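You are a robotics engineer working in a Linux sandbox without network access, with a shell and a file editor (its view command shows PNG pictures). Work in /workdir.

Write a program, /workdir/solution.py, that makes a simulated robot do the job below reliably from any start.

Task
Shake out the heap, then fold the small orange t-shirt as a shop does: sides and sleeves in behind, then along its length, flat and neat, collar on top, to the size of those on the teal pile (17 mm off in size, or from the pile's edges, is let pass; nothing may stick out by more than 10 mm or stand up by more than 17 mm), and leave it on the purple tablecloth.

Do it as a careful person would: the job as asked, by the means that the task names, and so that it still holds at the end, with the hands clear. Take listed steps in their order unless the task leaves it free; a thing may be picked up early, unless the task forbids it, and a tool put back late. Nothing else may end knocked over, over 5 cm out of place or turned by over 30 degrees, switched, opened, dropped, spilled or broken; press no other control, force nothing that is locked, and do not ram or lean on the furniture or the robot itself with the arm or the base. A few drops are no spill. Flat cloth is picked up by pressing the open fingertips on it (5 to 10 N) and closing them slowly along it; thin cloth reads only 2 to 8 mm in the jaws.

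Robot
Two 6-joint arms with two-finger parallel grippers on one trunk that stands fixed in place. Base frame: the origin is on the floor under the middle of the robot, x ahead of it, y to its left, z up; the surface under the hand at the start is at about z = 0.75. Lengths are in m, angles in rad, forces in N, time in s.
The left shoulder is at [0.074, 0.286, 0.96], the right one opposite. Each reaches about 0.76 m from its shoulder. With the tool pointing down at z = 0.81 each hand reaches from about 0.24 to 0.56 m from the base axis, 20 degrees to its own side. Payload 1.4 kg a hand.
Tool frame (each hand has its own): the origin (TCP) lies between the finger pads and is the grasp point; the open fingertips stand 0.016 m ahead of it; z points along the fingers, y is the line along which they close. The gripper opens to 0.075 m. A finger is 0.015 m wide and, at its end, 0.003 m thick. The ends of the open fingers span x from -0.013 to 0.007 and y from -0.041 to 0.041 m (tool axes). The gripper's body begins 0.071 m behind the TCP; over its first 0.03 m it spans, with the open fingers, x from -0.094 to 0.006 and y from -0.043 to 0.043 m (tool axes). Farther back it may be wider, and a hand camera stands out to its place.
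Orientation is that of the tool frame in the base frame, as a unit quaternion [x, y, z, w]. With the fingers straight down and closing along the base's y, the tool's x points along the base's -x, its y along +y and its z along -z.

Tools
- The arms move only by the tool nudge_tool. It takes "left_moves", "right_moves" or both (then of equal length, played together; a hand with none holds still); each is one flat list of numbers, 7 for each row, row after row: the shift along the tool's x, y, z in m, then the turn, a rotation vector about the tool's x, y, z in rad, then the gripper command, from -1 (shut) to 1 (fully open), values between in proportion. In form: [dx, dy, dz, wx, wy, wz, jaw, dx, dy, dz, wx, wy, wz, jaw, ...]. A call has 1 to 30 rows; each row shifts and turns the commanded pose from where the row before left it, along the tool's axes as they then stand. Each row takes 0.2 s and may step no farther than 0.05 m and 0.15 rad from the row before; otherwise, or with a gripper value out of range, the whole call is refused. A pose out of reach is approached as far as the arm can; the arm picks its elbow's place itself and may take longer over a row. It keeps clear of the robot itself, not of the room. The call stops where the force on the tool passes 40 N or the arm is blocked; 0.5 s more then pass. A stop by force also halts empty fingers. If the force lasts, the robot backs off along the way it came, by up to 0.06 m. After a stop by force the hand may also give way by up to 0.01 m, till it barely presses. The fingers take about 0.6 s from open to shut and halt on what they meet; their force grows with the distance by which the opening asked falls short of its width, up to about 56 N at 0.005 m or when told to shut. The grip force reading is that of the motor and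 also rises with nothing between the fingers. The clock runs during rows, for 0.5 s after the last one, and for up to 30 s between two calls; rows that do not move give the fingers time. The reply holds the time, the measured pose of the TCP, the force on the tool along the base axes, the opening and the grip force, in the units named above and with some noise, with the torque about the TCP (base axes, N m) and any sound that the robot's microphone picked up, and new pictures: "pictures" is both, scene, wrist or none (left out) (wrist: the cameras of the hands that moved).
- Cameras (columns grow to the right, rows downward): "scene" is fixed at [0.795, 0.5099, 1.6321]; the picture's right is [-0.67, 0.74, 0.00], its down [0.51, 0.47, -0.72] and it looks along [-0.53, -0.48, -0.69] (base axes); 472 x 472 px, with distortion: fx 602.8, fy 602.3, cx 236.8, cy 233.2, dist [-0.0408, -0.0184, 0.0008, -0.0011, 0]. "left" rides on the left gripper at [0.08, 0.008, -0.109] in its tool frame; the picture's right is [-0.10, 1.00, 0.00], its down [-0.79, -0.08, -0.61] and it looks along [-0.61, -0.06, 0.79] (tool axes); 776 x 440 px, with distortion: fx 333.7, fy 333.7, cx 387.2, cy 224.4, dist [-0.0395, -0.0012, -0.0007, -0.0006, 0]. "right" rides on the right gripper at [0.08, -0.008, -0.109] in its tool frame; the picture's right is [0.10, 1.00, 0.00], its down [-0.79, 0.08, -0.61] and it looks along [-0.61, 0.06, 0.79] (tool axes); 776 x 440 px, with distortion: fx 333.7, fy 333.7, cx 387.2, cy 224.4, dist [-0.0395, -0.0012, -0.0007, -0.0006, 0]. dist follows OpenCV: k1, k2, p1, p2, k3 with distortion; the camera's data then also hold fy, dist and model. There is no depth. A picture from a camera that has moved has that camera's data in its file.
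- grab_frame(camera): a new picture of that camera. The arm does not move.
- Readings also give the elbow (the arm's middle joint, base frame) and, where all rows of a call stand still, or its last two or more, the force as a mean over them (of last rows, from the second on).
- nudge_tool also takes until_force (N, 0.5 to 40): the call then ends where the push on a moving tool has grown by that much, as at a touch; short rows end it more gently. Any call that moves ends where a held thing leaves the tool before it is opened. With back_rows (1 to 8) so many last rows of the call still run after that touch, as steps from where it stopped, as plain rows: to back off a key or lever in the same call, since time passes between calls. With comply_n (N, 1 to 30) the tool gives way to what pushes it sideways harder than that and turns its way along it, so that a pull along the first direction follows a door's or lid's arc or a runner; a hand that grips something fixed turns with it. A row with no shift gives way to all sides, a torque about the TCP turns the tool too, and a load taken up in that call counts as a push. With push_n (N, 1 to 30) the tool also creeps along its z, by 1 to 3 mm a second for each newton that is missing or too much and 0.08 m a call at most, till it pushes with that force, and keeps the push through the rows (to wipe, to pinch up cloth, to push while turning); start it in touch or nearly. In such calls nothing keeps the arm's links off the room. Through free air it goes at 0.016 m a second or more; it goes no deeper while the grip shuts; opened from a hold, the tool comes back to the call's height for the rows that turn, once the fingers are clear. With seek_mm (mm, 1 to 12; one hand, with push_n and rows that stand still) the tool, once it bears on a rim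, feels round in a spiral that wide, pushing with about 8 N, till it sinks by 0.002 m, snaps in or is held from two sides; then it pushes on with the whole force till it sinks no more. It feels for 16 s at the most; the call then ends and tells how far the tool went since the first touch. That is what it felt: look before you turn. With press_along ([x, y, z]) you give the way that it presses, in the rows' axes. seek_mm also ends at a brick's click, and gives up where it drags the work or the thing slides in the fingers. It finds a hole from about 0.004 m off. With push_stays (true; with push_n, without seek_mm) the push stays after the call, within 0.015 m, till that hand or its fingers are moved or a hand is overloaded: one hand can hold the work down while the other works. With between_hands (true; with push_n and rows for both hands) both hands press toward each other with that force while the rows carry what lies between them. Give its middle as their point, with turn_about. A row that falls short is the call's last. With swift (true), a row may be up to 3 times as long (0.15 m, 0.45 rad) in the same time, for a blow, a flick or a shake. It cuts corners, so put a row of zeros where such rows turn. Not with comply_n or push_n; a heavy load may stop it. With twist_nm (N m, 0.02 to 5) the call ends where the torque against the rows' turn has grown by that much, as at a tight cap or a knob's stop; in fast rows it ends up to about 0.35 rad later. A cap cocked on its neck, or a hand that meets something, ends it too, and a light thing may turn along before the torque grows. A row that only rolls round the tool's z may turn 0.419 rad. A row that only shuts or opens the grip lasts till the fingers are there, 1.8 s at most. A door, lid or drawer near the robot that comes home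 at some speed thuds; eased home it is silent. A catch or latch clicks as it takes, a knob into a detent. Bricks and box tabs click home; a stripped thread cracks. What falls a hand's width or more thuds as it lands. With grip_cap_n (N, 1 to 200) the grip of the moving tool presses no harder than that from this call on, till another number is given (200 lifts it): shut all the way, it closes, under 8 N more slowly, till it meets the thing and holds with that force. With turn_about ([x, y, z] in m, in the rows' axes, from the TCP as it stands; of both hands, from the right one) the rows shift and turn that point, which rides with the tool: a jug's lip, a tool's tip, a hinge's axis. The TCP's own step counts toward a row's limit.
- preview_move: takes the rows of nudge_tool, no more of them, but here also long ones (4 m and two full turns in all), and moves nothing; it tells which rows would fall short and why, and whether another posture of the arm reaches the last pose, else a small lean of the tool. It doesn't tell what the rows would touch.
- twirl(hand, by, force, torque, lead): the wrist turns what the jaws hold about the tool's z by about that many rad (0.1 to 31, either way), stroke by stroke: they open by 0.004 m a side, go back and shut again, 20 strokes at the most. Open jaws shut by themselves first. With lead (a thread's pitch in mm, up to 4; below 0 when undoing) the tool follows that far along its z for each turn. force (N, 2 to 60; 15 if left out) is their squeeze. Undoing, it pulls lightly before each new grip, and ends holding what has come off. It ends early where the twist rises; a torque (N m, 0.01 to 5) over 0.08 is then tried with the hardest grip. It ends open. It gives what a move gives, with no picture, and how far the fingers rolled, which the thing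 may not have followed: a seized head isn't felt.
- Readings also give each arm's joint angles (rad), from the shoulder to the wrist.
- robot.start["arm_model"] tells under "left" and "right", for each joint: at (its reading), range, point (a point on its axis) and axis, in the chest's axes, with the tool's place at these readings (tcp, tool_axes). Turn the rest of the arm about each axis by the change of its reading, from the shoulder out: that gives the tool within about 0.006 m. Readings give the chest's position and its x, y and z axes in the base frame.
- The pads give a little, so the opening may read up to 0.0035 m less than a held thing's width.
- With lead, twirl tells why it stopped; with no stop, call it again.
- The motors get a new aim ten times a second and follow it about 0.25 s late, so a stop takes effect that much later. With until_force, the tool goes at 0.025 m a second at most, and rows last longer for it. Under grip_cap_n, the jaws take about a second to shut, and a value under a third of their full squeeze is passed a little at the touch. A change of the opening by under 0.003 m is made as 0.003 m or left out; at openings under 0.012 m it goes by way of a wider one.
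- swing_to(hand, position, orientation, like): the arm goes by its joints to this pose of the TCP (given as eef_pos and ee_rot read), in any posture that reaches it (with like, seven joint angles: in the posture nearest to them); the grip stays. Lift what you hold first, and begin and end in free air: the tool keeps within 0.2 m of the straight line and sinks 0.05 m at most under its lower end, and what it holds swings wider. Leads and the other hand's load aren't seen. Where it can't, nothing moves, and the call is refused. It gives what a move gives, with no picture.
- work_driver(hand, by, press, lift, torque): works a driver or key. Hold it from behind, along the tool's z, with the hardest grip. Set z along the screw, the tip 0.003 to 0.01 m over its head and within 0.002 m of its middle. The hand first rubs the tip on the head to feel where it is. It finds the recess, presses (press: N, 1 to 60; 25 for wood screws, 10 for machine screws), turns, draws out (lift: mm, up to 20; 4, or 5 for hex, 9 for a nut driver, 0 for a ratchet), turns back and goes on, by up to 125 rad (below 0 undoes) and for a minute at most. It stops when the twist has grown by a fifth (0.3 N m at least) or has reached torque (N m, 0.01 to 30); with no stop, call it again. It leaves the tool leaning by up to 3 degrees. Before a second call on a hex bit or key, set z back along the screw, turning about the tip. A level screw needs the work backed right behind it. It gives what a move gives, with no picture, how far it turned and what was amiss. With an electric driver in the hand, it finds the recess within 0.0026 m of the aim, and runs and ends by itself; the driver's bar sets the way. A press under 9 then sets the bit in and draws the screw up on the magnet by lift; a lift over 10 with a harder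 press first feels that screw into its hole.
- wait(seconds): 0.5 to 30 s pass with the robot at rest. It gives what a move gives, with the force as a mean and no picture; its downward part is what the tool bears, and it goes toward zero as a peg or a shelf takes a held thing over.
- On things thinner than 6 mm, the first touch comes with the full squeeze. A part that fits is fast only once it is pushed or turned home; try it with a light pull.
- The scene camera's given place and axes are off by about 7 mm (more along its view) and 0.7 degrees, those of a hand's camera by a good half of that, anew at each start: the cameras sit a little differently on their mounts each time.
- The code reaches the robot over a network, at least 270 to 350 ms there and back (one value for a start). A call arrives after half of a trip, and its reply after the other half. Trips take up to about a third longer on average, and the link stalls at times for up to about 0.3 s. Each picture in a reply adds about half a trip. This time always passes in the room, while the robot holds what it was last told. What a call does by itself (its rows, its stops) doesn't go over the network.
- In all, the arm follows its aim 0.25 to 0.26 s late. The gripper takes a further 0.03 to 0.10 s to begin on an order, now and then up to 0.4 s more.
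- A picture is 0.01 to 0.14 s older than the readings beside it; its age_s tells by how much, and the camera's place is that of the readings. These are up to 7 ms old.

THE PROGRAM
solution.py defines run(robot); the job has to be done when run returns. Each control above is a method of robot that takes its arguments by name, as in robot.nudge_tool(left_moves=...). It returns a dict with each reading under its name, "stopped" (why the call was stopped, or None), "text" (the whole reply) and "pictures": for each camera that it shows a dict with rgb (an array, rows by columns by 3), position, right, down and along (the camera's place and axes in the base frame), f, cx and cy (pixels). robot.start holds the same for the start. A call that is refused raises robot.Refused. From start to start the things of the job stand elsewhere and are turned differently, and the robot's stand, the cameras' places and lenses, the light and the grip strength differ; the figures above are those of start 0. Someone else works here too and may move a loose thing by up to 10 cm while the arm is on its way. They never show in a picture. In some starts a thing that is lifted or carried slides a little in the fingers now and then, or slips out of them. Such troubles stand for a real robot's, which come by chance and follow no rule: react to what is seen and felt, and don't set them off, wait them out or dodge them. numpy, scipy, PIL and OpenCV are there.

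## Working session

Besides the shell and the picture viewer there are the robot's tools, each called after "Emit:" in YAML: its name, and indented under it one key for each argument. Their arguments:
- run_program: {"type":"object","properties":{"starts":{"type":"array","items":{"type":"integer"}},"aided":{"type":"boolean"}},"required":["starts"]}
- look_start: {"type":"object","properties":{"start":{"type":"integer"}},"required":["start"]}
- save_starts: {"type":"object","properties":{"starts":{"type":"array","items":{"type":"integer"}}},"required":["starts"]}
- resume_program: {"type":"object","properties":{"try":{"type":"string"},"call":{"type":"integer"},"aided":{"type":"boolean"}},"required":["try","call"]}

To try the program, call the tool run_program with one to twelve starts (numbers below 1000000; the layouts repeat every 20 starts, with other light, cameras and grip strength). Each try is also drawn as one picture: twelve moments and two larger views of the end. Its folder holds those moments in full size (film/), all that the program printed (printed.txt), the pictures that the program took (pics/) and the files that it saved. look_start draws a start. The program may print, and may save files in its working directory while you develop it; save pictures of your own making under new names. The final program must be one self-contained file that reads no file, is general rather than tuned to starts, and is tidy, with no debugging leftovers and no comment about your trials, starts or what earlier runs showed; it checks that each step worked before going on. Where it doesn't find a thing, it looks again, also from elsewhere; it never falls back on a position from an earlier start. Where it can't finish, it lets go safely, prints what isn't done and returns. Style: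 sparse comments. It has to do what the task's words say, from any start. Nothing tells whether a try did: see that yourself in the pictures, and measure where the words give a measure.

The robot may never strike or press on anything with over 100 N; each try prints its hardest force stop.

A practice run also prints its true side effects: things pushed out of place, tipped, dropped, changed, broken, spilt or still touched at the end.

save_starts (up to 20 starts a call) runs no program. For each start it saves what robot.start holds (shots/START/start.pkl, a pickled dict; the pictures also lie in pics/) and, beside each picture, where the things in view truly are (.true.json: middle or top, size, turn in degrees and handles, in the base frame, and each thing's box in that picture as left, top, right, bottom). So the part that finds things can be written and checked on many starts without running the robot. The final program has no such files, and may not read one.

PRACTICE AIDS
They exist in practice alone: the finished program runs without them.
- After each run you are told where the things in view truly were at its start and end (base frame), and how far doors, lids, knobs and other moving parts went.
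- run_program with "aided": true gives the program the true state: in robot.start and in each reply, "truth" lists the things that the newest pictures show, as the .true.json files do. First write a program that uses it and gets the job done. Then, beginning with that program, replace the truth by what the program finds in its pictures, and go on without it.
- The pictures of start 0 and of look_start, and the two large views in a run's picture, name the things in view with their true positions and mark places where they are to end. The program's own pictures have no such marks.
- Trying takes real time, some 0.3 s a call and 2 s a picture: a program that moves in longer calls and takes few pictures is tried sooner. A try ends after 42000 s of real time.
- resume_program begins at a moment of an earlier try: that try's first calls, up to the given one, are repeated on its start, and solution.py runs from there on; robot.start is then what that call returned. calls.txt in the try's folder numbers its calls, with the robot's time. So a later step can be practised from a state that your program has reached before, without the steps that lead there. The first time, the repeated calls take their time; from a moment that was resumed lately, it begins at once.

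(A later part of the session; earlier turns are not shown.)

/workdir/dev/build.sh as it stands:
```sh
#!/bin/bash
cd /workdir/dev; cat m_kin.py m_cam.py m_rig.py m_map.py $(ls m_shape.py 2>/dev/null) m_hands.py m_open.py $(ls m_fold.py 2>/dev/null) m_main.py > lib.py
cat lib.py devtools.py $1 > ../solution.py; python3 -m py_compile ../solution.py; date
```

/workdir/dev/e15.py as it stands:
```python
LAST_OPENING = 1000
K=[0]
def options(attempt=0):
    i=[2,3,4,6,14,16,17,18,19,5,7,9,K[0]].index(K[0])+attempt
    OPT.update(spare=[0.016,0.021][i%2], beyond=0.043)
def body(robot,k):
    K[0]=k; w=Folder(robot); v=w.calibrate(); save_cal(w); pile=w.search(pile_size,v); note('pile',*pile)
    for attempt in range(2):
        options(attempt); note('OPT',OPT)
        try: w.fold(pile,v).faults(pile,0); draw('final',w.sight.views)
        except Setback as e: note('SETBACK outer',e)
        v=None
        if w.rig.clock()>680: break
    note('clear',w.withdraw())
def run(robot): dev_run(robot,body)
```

```bash
cd /workdir/dev; ls; cat final.sh; grep -n "extra" m_*.py; grep -n "outward" m_*.py; grep -n "CHOOSY_FOR" m_*.py
```

```text
base0.py
build.sh
cal
devtools.py
diag.npy
dv.py
e1.py
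e10.py
e11.py
e12.py
e13.py
e14.py
e15.py
e2.py
e3.py
e4.py
e5.py
e6.py
e7.py
e8.py
e9.py
e_lib.py
e_tmp.py
ed.py
fake.py
final.py
final.sh
kin.py
lib.py
lib_before.py
m_cam.py
m_fold.py
m_hands.py
m_kin.py
m_main.py
m_map.py
m_open.py
m_rig.py
m_shape.py
old11
old12
old13
old14
old15
old16
old17
old18
old22
old26
sm.sh
st.py
t1.py
t2.py
t_acc.py
t_b.py
t_c.py
t_c3.py
t_c4.py
t_c5.py
t_c6.py
t_c7.py
t_c8.py
t_cal.py
t_cal2.py
t_col.py
t_eq.py
t_f.py
t_h.py
t_kin.py
t_len.py
t_loc.py
t_mv.py
t_over.py
t_p2.py
t_p3.py
t_p4.py
t_p5.py
t_pile.py
t_probe.py
t_probe2.py
t_r2.py
t_r3.py
t_r4.py
t_r5.py
t_r6.py
t_r7.py
t_reach.py
t_roll.py
t_seq.py
t_sum.py
t_teal2.py
t_view.py
t_w.py
tl.py
v1.py
v2.py
v3.py
v4.py
v5.py
v6.py
v7.py
v8.py
vis.py
#!/bin/bash
cd /workdir/dev; ./build.sh e15.py >/dev/null; grep -v '# DEV' lib.py > final.py; cp final.py ../solution.py; python3 -m py_compile ../solution.py
python3 - <<'PY'
import ast,builtins,collections,re
s=open('final.py').read(); t=ast.parse(s); c=collections.Counter(re.findall(r'\w+',s))
defs={n.name for n in ast.walk(t) if isinstance(n,(ast.FunctionDef,ast.ClassDef))}|{n.id for n in ast.walk(t) if isinstance(n,ast.Name) and isinstance(n.ctx,ast.Store)}|{n.arg for n in ast.walk(t) if isinstance(n,ast.arg)}|{(a.asname or a.name) for n in ast.walk(t) if isinstance(n,(ast.Import,ast.ImportFrom)) for a in n.names}|{n.name for n in ast.walk(t) if isinstance(n,ast.ExceptHandler)}
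print('undefined',{n.id for n in ast.walk(t) if isinstance(n,ast.Name)}-defs-set(dir(builtins)),'unused',[d for d in defs if d and c[d]==1])
print('attrs never read',{n.attr for n in ast.walk(t) if isinstance(n,ast.Attribute) and isinstance(n.ctx,ast.Store)}-{n.attr for n in ast.walk(t) if isinstance(n,ast.Attribute) and isinstance(n.ctx,ast.Load)})
for f in ast.walk(t):
    if isinstance(f,ast.FunctionDef):
        N=[n for n in ast.walk(f) if isinstance(n,ast.Name)]; u=({n.id for n in N if isinstance(n.ctx,ast.Store)}|{a.arg for a in f.args.args})-{n.id for n in N if isinstance(n.ctx,ast.Load)}-{'_','self'}
        if u: print(f.name,'unused local',u)
PY
md5sum ../solution.py; wc -l ../solution.py; date
m_cam.py:61:    def place(self, extra):
m_cam.py:63:        self.extra = extra
m_cam.py:64:        self.position, self.axes = position + extra[3:], turn(extra[:3]) @ axes
m_cam.py:194:            for view, extra in zip(views, values[2 * size:].reshape(-1, 6)):
m_cam.py:195:                view.place(extra)
m_cam.py:202:    extra = np.zeros(6)
m_cam.py:208:            extra = improved(extra, np.repeat([0.008, 0.002], 3), points - true[:, :2], slopes, tolerance)
m_cam.py:209:            view.place(extra)
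m_fold.py:100:        outward = -near * lie.axes[0]
m_fold.py:105:        targets = {"left": Corner(hem.tip, outward, bite=0.01, skew=-np.pi / 2),
m_fold.py:106:                   "right": Corner(cuff.tip - 0.006 * to_collar, outward, bite=0.014, skew=-np.pi / 2)}
m_fold.py:109:        offsets = {"left": 0.004 * outward, "right": 0.015 * outward + np.clip(droop - 0.089, 0, 0.02) * to_collar}
m_fold.py:110:        self.fold_over(targets, edge + self.width * outward, offsets, 0.08, 0.024, {"right": 0.9})
m_hands.py:124:            note("  hover", hand, p[:2], shift, round(agreement, 2), "yaw", round(np.degrees(heading(-rot[:, 0]))), "out", round(np.degrees(heading(targets[hand].outward))), "lean", round(np.degrees(np.arcsin(-rot[2, 0]))))  # DEV
m_map.py:99:    def __init__(self, tip, outward, fullness=0.5, bite=0.017, skew=0.0):
m_map.py:100:        self.tip, self.outward, self.fullness = tip, outward, fullness
m_map.py:101:        self.grip, self.yaw = tip - bite * outward, heading(outward) + skew
m_open.py:145:        outward = unit(across(edge[1] - edge[0]))
m_open.py:146:        neck = (lie.around(np.zeros(2), 0.11, sight.mask).values[:2] - edge[0]) @ outward
m_open.py:147:        side = (edge_between(sight.border, *lie.place(HALF[:2] * far), 0.03) - edge[0]) @ outward
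m_rig.py:152:        outward = heading(p[:2] - self.arms[hand].base)
m_rig.py:153:        axis = turn(outward * UP) @ [0, -1, 0]
m_rig.py:155:            base = between((p, rot), (p, grip_frame(outward)), share)[1]
m_rig.py:164:        outward = np.array([heading(p[:2] - base) for p, _ in (a, b)])
m_rig.py:165:        wrists = [turn(-o * UP) @ rot @ DOWN for o, (_, rot) in zip(outward, (a, b))]
m_rig.py:167:        angles[:, 2] += outward
m_shape.py:88:    def free_edge(self, point, outward, border):
m_shape.py:90:        outward, offsets = self.way(point, outward), border - self.place(point)
m_shape.py:91:        near = offsets[(np.abs(offsets @ across(outward)) < CELL) & (np.abs(offsets @ outward) < 0.035)]
m_shape.py:94:        return Corner(self.place(point) + np.max(near @ outward) * outward, outward)
m_main.py:3:CHOOSY_FOR, LAST_START = 2700, 3600
m_main.py:16:            wrong = packet.faults(pile, slack=min(1, folder.rig.clock() / CHOOSY_FOR) ** 2)
```

```bash
cd /workdir; md5sum solution.py; sed -n 1,480p solution.py
```

```text
2c40a9ec504b293a32df725b9afa395c  solution.py
"""Shakes out the orange t-shirt and folds it to the size of those on the teal pile.

The hands' cameras are first calibrated on the tablecloth's weave. The shirt is shaken and laid down until it lies
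open, laid on its face with one side folded in, folded on the other side and along its length, patted flat and measured.
"""
import itertools
import re

import cv2
import numpy as np
from scipy import ndimage
from scipy.optimize import least_squares, minimize
from scipy.spatial.transform import Rotation

HANDS = ("left", "right")
SIDE = {"left": 1, "right": -1}
OTHER = {"left": "right", "right": "left"}
DOWN = np.diag([-1.0, 1.0, -1.0])
UP = np.array([0.0, 0.0, 1.0])
TIP = 0.016


def unit(v):
    return np.asarray(v, float) / max(np.linalg.norm(v), 1e-9)


def turn(vector):
    return cv2.Rodrigues(np.asarray(vector, float))[0]


def turn_of(matrix):
    return Rotation.from_matrix(matrix).as_rotvec()


def across(v):
    return np.array([-v[1], v[0]])


def heading(v):
    return np.arctan2(v[1], v[0])


def wrap(angle):
    return (angle + np.pi) % (2 * np.pi) - np.pi


def at(xy, z):
    return np.array([xy[0], xy[1], z], float)


class Arm:
    """Geometry of one arm. Postures are (yaw, shoulder, elbow, pitch, swivel, roll)."""

    def __init__(self, model, chest):
        used = [i for i, axis in enumerate(model["axis"]) if any(axis)]
        self.used = used
        self.axes = np.array([unit(model["axis"][i]) for i in used])
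        self.points = np.array(model["point"])[used] + chest
        self.tcp = np.array(model["tcp"]) + chest
        self.tool = Rotation.from_matrix(np.array(model["tool_axes"]).T).as_matrix()
        self.zero = np.array(model["at"])[used]
        self.limits = np.array(model["range"])[used]
        square = np.array([0, 0, np.pi / 2, 0, np.pi / 2, 0])
        self.tcp, self.tool, self.points, self.axes = self.chain(square)
        self.zero = square
        self.signs = np.sign(self.axes.sum(axis=1))
        wrist = np.array([self.points[4, 0], *self.points[5, 1:]])
        self.wrist_to_tcp = self.tool.T @ (self.tcp - wrist)
        self.links = [complex(*(b - a)[[0, 2]]) for a, b in zip(self.points[:4], [*self.points[1:4], wrist])]
        self.base = self.points[0, :2]

    def chain(self, q):
        rot, shift, points, axes = np.eye(3), np.zeros(3), [], []
        for axis, point, angle in zip(self.axes, self.points, q - self.zero):
            points.append(rot @ point + shift)
            axes.append(rot @ axis)
            rot = rot @ turn(axis * angle)
            shift = points[-1] - rot @ point
        return rot @ self.tcp + shift, rot @ self.tool, np.array(points), np.array(axes)

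    def solve(self, p, rot):
        """The posture for a pose, and how far the elbow then is from straight."""
        wrist = p - rot @ self.wrist_to_tcp
        yaw = heading(wrist[:2] - self.base)
        m = turn(-yaw * UP) @ rot @ self.tool.T
        pitch = np.arctan2(-m[2, 0], m[0, 0])
        hip, upper, fore, hand = self.links
        goal = complex(np.linalg.norm(wrist[:2] - self.base), wrist[2] - self.points[0, 2])
        goal -= hip + hand * np.exp(-1j * pitch)
        cos_bend = (abs(goal) ** 2 - abs(upper) ** 2 - abs(fore) ** 2) / (2 * abs(upper * fore))
        bend = np.arccos(np.clip(cos_bend, -1, 1))
        elbow = bend - np.angle(upper / fore)
        shoulder = np.angle((upper + fore * np.exp(-1j * elbow)) / goal)
        swivel, roll = np.arcsin(np.clip(m[1, 0], -1, 1)), np.arctan2(-m[1, 2], m[1, 1])
        return self.zero + self.signs * [yaw, shoulder, elbow, wrap(pitch - shoulder - elbow), swivel, roll], bend

    def reaches(self, p, rot, margin=0.06):
        q, bend = self.solve(p, rot)
        return bend > 0.2 + 3 * margin and np.all((q > self.limits[:, 0] + margin) & (q < self.limits[:, 1] - margin))


TABLE = 0.75
SHUT_FINGERS = np.array([[170, 440], [190, 350], [258, 335], [272, 285], [362, 172], [410, 172], [502, 285],
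                         [516, 335], [600, 365], [620, 440]])
OPEN_FINGERS = np.array([[170, 440], [110, 350], [160, 260], [620, 260], [680, 345], [620, 440]])


class Flex:
    """How far an arm and its camera truly are from the readings: joint offsets, sag, play and the camera's mount."""

    SPREAD = np.array([0.01] * 3 + [0.04] * 3 + [0.002, 0.003, 0.01, 0.01] + [0.003] * 4 + [0.005] * 3 + [0.003] * 3)

    def __init__(self, arm):
        self.arm = arm
        self.values = np.zeros(len(self.SPREAD))

    def joint_terms(self, q):
        _, rot, points, axes = self.arm.chain(q)
        centres = np.array([points[1:3].mean(0), points[2:4].mean(0), *points[4:6], points[5] + 0.05 * rot[:, 2]])
        weights = np.outer([12, 9, 4.5, 4, 6], -UP)
        moments = [np.cross(centres[j - 1:] - points[j], weights[j - 1:]).sum(0) for j in range(1, 5)]
        torque = np.sum(moments * axes[1:5], axis=1)
        loaded = np.eye(6)[:, 1:5]
        return np.c_[np.eye(6), loaded * torque, loaded * np.tanh(torque / 0.1)]

    def as_read(self, q):
        return q - self.joint_terms(q) @ self.values[:-6]

    def motion(self, q):
        """Rotation and shift that take what is read at posture q to where it truly is."""
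        p0, rot0 = self.arm.chain(q)[:2]
        p1, rot1 = self.arm.chain(q + self.joint_terms(q) @ self.values[:-6])[:2]
        return rot1 @ rot0.T, p1 - rot1 @ rot0.T @ p0

    def camera(self, q, position, axes):
        tool = self.arm.chain(q)[1]
        rot, shift = self.motion(q)
        return rot @ (position + tool @ self.values[-3:]) + shift, rot @ turn(tool @ self.values[-6:-3]) @ axes

    def camera_slopes(self, q, position):
        _, tool, points, axes = self.arm.chain(q)
        return np.c_[np.c_[axes, np.cross(axes, position - points)].T @ self.joint_terms(q), np.kron(np.eye(2), tool)]


class View:
    """A hand camera's picture with the camera's corrected place."""

    def __init__(self, picture, hand, q, width, flex):
        self.rgb, self.hand, self.q, self.flex = np.asarray(picture["rgb"], np.uint8), hand, q, flex
        self.grey = blur(np.log(self.rgb.mean(axis=2) + 8), 0.7)
        fx, fy = picture["f"], picture.get("fy", picture["f"])
        self.matrix = np.array([[fx, 0, picture["cx"]], [0, fy, picture["cy"]], [0, 0, 1]])
        self.dist = np.array(picture.get("dist", np.zeros(5)), float)
        axes = np.array([picture["right"], picture["down"], picture["along"]]).T
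        self.read = np.array(picture["position"]), Rotation.from_matrix(axes).as_matrix()
        fingers = SHUT_FINGERS if width < 0.012 else OPEN_FINGERS
        self.free = cv2.fillPoly(np.ones(self.rgb.shape[:2], np.uint8), [fingers], 0)
        self.place(np.zeros(6))

    def place(self, extra):
        position, axes = self.flex.camera(self.q, *self.read)
        self.extra = extra
        self.position, self.axes = position + extra[3:], turn(extra[:3]) @ axes

    def rays(self, points):
        return (points - self.position) @ self.axes

    def pixels(self, points):
        local = self.rays(points)
        x, y = (local[..., i] / np.maximum(local[..., 2], 1e-3) for i in (0, 1))
        r = np.minimum(x * x + y * y, 3.5)
        k1, k2, p1, p2, k3 = self.dist
        gain = 1 + r * (k1 + r * (k2 + r * k3)) + np.clip(2 * (p1 * y + p2 * x), -0.1, 0.1)
        return np.stack([(x * gain + p2 * r) * self.matrix[0, 0] + self.matrix[0, 2],
                         (y * gain + p1 * r) * self.matrix[1, 1] + self.matrix[1, 2]], axis=-1)

    def sample(self, image, points):
        pixels = np.clip(self.pixels(points), -9, 9999).astype(np.float32)
        return cv2.remap(image.astype(np.float32), pixels, None, cv2.INTER_LINEAR)


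def blur(image, sigma):
    return cv2.GaussianBlur(np.asarray(image, np.float32), (0, 0), sigma)


def is_purple(rgb):
    r, g, b = np.moveaxis(blur(rgb, 1.5) + 2, -1, 0)
    return (b > 1.25 * g) & (r > 0.8 * g) & (r * b > 1.6 * g * g) & (r < 2.2 * g) & (b > 30)


CELL = 0.002
ORIGIN = np.array([0.1, -0.68])
GRID = ORIGIN + CELL * np.moveaxis(np.indices((400, 540)), 0, -1)


def cell_of(xy):
    return (np.asarray(xy)[..., :2] - ORIGIN) / CELL


def lookup(field, xy):
    cells = np.moveaxis(np.atleast_2d(cell_of(xy)), -1, 0)
    return ndimage.map_coordinates(field, cells, float, order=1, mode="nearest")


def top_down(view, image, height):
    return view.sample(image, np.dstack([GRID, np.full(GRID.shape[:2], TABLE + height)]))


def disc(radius):
    size = 2 * int(round(radius / CELL)) + 1
    return cv2.getStructuringElement(cv2.MORPH_ELLIPSE, (size, size))


def grown(mask, by):
    return (cv2.dilate if by > 0 else cv2.erode)(mask.astype(np.uint8), disc(abs(by))) > 0


def middle(mask):
    moments = cv2.moments(mask.astype(np.uint8), True)
    return ORIGIN + CELL * np.array([moments["m01"], moments["m10"]]) / moments["m00"]


def outline(mask):
    contours = cv2.findContours(mask.astype(np.uint8), cv2.RETR_EXTERNAL, cv2.CHAIN_APPROX_NONE)[0]
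    return ORIGIN + CELL * max(contours, key=len)[:, 0, ::-1]


def weave_of(view, scale=1.0):
    """The tablecloth's texture as the view shows it from above; zero where it is hidden."""
    clear = top_down(view, cv2.erode(is_purple(view.rgb) * view.free, np.ones((9, 9))), 0) > 0.99
    clear &= np.linalg.norm(GRID - view.position[:2], axis=2) < 1.6 * (view.position[2] - TABLE)
    grey = top_down(view, view.grey, 0) * clear
    fine, coarse = (blur(grey, s * scale) / (blur(clear, s * scale) + 1e-6) * clear for s in (1, 4))
    return (fine - coarse) / (np.sqrt(blur((fine - coarse) ** 2, 10) / (blur(clear, 10) + 1e-3)) + 0.001)


def same_patches(a, b, reach, half=24):
    """Pairs of points on the table around which two weaves look the same."""
    reach, found = round(reach / CELL), []
    shared = cv2.blur(np.float32(a * b != 0), (2 * half + 1,) * 2)[half:-half:half, half:-half:half]
    b = np.pad(b, reach)
    for i, j in half * np.argwhere(shared > 0.5):
        patch, size = a[i:i + 2 * half, j:j + 2 * half], 2 * (half + reach)
        scores = cv2.matchTemplate(b[i:i + size, j:j + size], patch, cv2.TM_CCORR) / np.sum(patch ** 2)
        u, v = np.unravel_index(scores.argmax(), scores.shape)
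        if scores[u, v] > 0.3 and 0 < min(u, v) and max(u, v) < 2 * reach:
            peaks = scores[u - 1:u + 2, v], scores[u, v - 1:v + 2]
            fine = [(s[0] - s[2]) / (2 * (s[0] + s[2]) - 4 * s[1] - 1e-6) for s in peaks]
            point = GRID[i, j] + CELL * np.argwhere(patch).mean(axis=0)
            found.append([at(point, TABLE), at(point + CELL * (np.add([u, v], fine) - reach), TABLE)])
    return np.reshape(found, (-1, 2, 3)).swapaxes(0, 1)


def landing(view, rays):
    """Where the view's rays meet the table, and how that changes as the camera turns or shifts."""
    rays = rays @ view.axes.T
    ways = rays * (TABLE - view.position[2]) / rays[:, 2:]
    moves = np.concatenate([np.cross(np.eye(3), ways[:, None]), np.tile(np.eye(3), (len(rays), 1, 1))], axis=1)
    moves -= moves[..., 2:] * (rays / rays[:, 2:])[:, None]
    return (view.position + ways)[:, :2], moves[..., :2].swapaxes(1, 2)


def improved(values, spread, misses, slopes, scale):
    """One robust least-squares step for values that are expected within their spread of zero."""
    weights = np.repeat(1 / (1 + np.sum(misses ** 2, axis=1) / scale ** 2), 2) / max(scale / 2, 0.0015) ** 2
    slopes = slopes.reshape(-1, len(values)) * spread
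    weighted = slopes.T * weights
    gradient = weighted @ misses.ravel() + values / spread
    return values - spread * np.linalg.solve(weighted @ slopes + np.eye(len(values)), gradient)


def calibrate(views, flex):
    """Fits both arms' Flex so that all views agree on the tablecloth; returns the share of patches that then match."""
    size = len(Flex.SPREAD)
    spread = np.r_[Flex.SPREAD, Flex.SPREAD, np.tile([0.002] * 3 + [0.0006] * 3, len(views))]
    links = np.c_[np.zeros((6 * len(views), 2 * size)), np.eye(6 * len(views))].reshape(len(views), 6, -1)
    for link, view in zip(links, views):
        first = size * HANDS.index(view.hand)
        link[:, first:first + size] = view.flex.camera_slopes(view.q, view.position)
    values = np.zeros(len(spread))
    for reach, scale in ((0.09, 1.5), (0.06, 1.3), (0.03, 1), (0.008, 1)):
        weaves, pairs = [weave_of(view, scale) for view in views], []
        for i, j in itertools.combinations(range(len(views)), 2):
            a, b = same_patches(weaves[i], weaves[j], reach)
            pairs.append(((i, views[i].rays(a)), (j, views[j].rays(b))))
        for tolerance in np.geomspace(reach / 2, reach / 12, 6):
            ends = [[landing(views[i], rays) for i, rays in pair] for pair in pairs]
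            misses = np.concatenate([a[0] - b[0] for a, b in ends])
            slopes = np.concatenate([a[1] @ links[i] - b[1] @ links[j]
                                     for (a, b), ((i, _), (j, _)) in zip(ends, pairs)])
            values = improved(values, spread, misses, slopes, tolerance)
            flex["left"].values, flex["right"].values = values[:2 * size].reshape(2, size)
            for view, extra in zip(views, values[2 * size:].reshape(-1, 6)):
                view.place(extra)
    return np.mean(np.linalg.norm(misses, axis=1) < 0.002)


def register(view, weave):
    """Corrects the camera's place by the tablecloth's known weave."""
    extra = np.zeros(6)
    for reach in (0.024, 0.008):
        seen, true = same_patches(weave_of(view), weave, reach)
        rays = view.rays(seen)
        for tolerance in np.geomspace(reach / 2, reach / 8, 4):
            points, slopes = landing(view, rays)
            extra = improved(extra, np.repeat([0.008, 0.002], 3), points - true[:, :2], slopes, tolerance)
            view.place(extra)


HAND_BALLS = np.array([[x, side * y, z, radius] for side in (1, -1) for x, y, z, radius in (
    [-0.005, 0.018, 0, 0.012], [-0.025, 0.018, -0.04, 0.022], [-0.005, 0.025, -0.087, 0.02],
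    [-0.078, 0.022, -0.083, 0.021], [-0.044, 0.006, -0.12, 0.036], [-0.046, 0.003, -0.183, 0.05],
    [0.078, 0.008, -0.119, 0.016])])
BODY_BOXES = np.array([[[-1, -0.43, 0.75], [0.172, 0.43, 0.885]], [[-1, -0.35, 0.75], [0.12, 0.35, 1.02]]])


class Setback(Exception):
    """A step did not work; the hands have to let go and look again."""


def grip_frame(yaw, lean=0.0):
    """Fingers down, the hand's camera facing along yaw, the fingertips leaning that way."""
    return turn(yaw * UP) @ turn([0, -lean, 0]) @ DOWN


def yaw_of(rot):
    return heading(-across(rot[:2, 1]))


def jaw_for(width):
    return float(np.clip(2 * width / 0.075 - 1, -1, 1))


def body_gap(p, rot):
    """The hand's distance from the trunk, or that of its body and camera from things on the table."""
    centres = (p + HAND_BALLS[:, :3] @ rot.T)[:, None]
    gaps = np.linalg.norm(centres - np.clip(centres, BODY_BOXES[:, 0], BODY_BOXES[:, 1]), axis=2) - HAND_BALLS[:, 3:]
    heights = centres[:, 0, 2] - HAND_BALLS[:, 3] - TABLE
    return min(gaps.min(), heights[HAND_BALLS[:, 2] < -0.05].min() - 0.02)


def enclosing_balls(arm, q):
    p, rot, joints, _ = arm.chain(q)
    links = np.r_[np.linspace(joints[1], joints[2], 6), np.linspace(joints[2], joints[3], 6), joints[4:5]]
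    radii = np.r_[[0.042] * 6, [0.038] * 6, 0.047, HAND_BALLS[:, 3]]
    return np.c_[np.r_[links, p + HAND_BALLS[:, :3] @ rot.T], radii]


def gap_between(a, b):
    a, b = a[..., None, :], b[..., None, :, :]
    return np.min(np.linalg.norm(a[..., :3] - b[..., :3], axis=-1) - a[..., 3] - b[..., 3])


def between(a, b, share):
    return a[0] + (b[0] - a[0]) * share, a[1] @ turn(turn_of(a[1].T @ b[1]) * share)


def distance(a, b):
    return np.linalg.norm(a[0] - b[0]), np.arccos(np.clip((np.sum(a[1] * b[1]) - 1) / 2, -1, 1))


class Rig:
    """Moves both arms through true poses in the base frame."""

    def __init__(self, robot):
        self.robot = robot
        self.state = robot.start
        self.arms = {h: Arm(self.state["arm_model"][h], self.state["chest position"]) for h in HANDS}
        self.flex = {h: Flex(self.arms[h]) for h in HANDS}
        self.jaw = {h: jaw_for(self.width(h)) if self.width(h) > 0.012 else -1.0 for h in HANDS}
        self.aim, self.sent, self.weave = {}, {}, None
        self.take_readings(HANDS)

    def clock(self):
        return self.state["time"]

    def reading(self, hand):
        return np.array(self.state[hand + "_eef_pos"]), Rotation.from_quat(self.state[hand + "_ee_rot"]).as_matrix()

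    def joints(self, hand):
        return np.array(self.state[hand + "_joint angles"])[self.arms[hand].used]

    def width(self, hand):
        return self.state[hand + "_width"]

    def pose(self, hand):
        (p, rot), (error, shift) = self.reading(hand), self.flex[hand].motion(self.joints(hand))
        return error @ p + shift, error @ rot

    def take_readings(self, hands):
        for hand in hands:
            self.aim[hand], self.sent[hand] = self.pose(hand), self.reading(hand)

    def view(self, hand):
        picture = self.state["pictures"].get(hand) or self.robot.grab_frame(camera=hand)["pictures"][hand]
        view = View(picture, hand, self.joints(hand), self.width(hand), self.flex[hand])
        if self.weave is not None:
            register(view, self.weave)
        return view

    def row(self, hand, p, rot, jaw, longest):
        still = p is self.aim[hand][0] and rot is self.aim[hand][1]
        self.aim[hand], self.jaw[hand] = (p, rot), jaw
        if still:
            return [0.0] * 6 + [jaw]
        flex = self.flex[hand]
        error, shift = flex.motion(flex.as_read(self.arms[hand].solve(p, rot)[0]))
        old, new = self.sent[hand], (error.T @ (p - shift), error.T @ rot)
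        length, angle = distance(old, new)
        self.sent[hand] = new = between(old, new, min(1, longest / max(length, angle / 3, 1e-9)))
        return [float(x) for x in np.round([*old[1].T @ (new[0] - old[0]), *turn_of(old[1].T @ new[1]), jaw], 6)]

    def play(self, paths, **options):
        """Runs rows of (position, rotation, jaw)."""
        count, done, shortfalls = max(map(len, paths.values())), 0, 0
        longest = 0.149 if options.get("swift") else 0.0498
        while done < count:
            moves = {h + "_moves": [x for i in range(done, min(count, done + 30))
                                    for x in self.row(h, *path[min(i, len(path) - 1)], longest)]
                     for h, path in paths.items()}
            try:
                self.state = self.robot.nudge_tool(**moves, **options)
            except self.robot.Refused as refusal:
                self.take_readings(paths)
                raise Setback(f"a move was refused: {refusal}") from refusal
            short = re.search(r"\(row (\d+):[^)]*short by", self.state["text"])
            done, shortfalls = done + (int(short[1]) if short else 30), shortfalls + bool(short)
            length, angle = np.max([distance(self.reading(h), self.sent[h]) for h in paths], axis=0)
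            trouble = self.state["stopped"] or (shortfalls > 2 and "a pose was out of reach")
            if trouble or short or "push_n" in options:
                self.take_readings(paths)
            elif length > 0.035 or angle > 0.15:
                self.take_readings(paths)
                trouble = "a hand did not follow"
            if trouble:
                raise Setback(trouble)

    def settle(self, goals, tolerance):
        """Creeps on until the soft joints have really brought the hands to these points."""
        for _ in range(2):
            misses = {h: p - self.pose(h)[0] for h, p in goals.items()}
            misses = {h: np.clip(miss, -0.008, 0.008) for h, miss in misses.items()
                      if np.linalg.norm(miss * [0.4, 0.4, 1]) > tolerance}
            if not misses:
                break
            self.play({h: [(self.aim[h][0] + miss, self.aim[h][1], self.jaw[h])] for h, miss in misses.items()})

    def can(self, hand, p, rot, margin=0.06):
        return self.arms[hand].reaches(p, rot, margin) and body_gap(p, rot) > 0.008 + 0.1 * margin

    def balls(self, hand, p, rot):
        """The arm as it truly stands, and as its readings have it; the robot guards itself by the latter."""
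        arm = self.arms[hand]
        q = arm.solve(p, rot)[0]
        return np.array([enclosing_balls(arm, q), enclosing_balls(arm, self.flex[hand].as_read(q))])

    def reachable(self, hand, p, rot):
        """The given rotation, changed just enough for the arm to reach p."""
        outward = heading(p[:2] - self.arms[hand].base)
        axis = turn(outward * UP) @ [0, -1, 0]
        for share in np.linspace(0, 1, 11):
            base = between((p, rot), (p, grip_frame(outward)), share)[1]
            for lean in np.radians(sorted(range(-40, 130, 2), key=abs)):
                if self.can(hand, p, turn(axis * lean) @ base):
                    return turn(axis * lean) @ base
        raise Setback(f"the {hand} hand cannot reach {np.round(p, 2)}")

    def blend(self, hand, a, b, shares):
        """Poses along a straight line, the wrist turning the way round that its limits allow."""
        base = self.arms[hand].base
        outward = np.array([heading(p[:2] - base) for p, _ in (a, b)])
        wrists = [turn(-o * UP) @ rot @ DOWN for o, (_, rot) in zip(outward, (a, b))]
        angles = Rotation.from_matrix(wrists).as_euler("YXZ")
        angles[:, 2] += outward
        for share in shares:
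            p = a[0] + (b[0] - a[0]) * share
            out = heading(p[:2] - base) * UP
            yield p, turn(out) @ Rotation.from_euler("YXZ", [1 - share, share] @ angles - out).as_matrix() @ DOWN

    def follow(self, tracks, step, jaws=None, **options):
```

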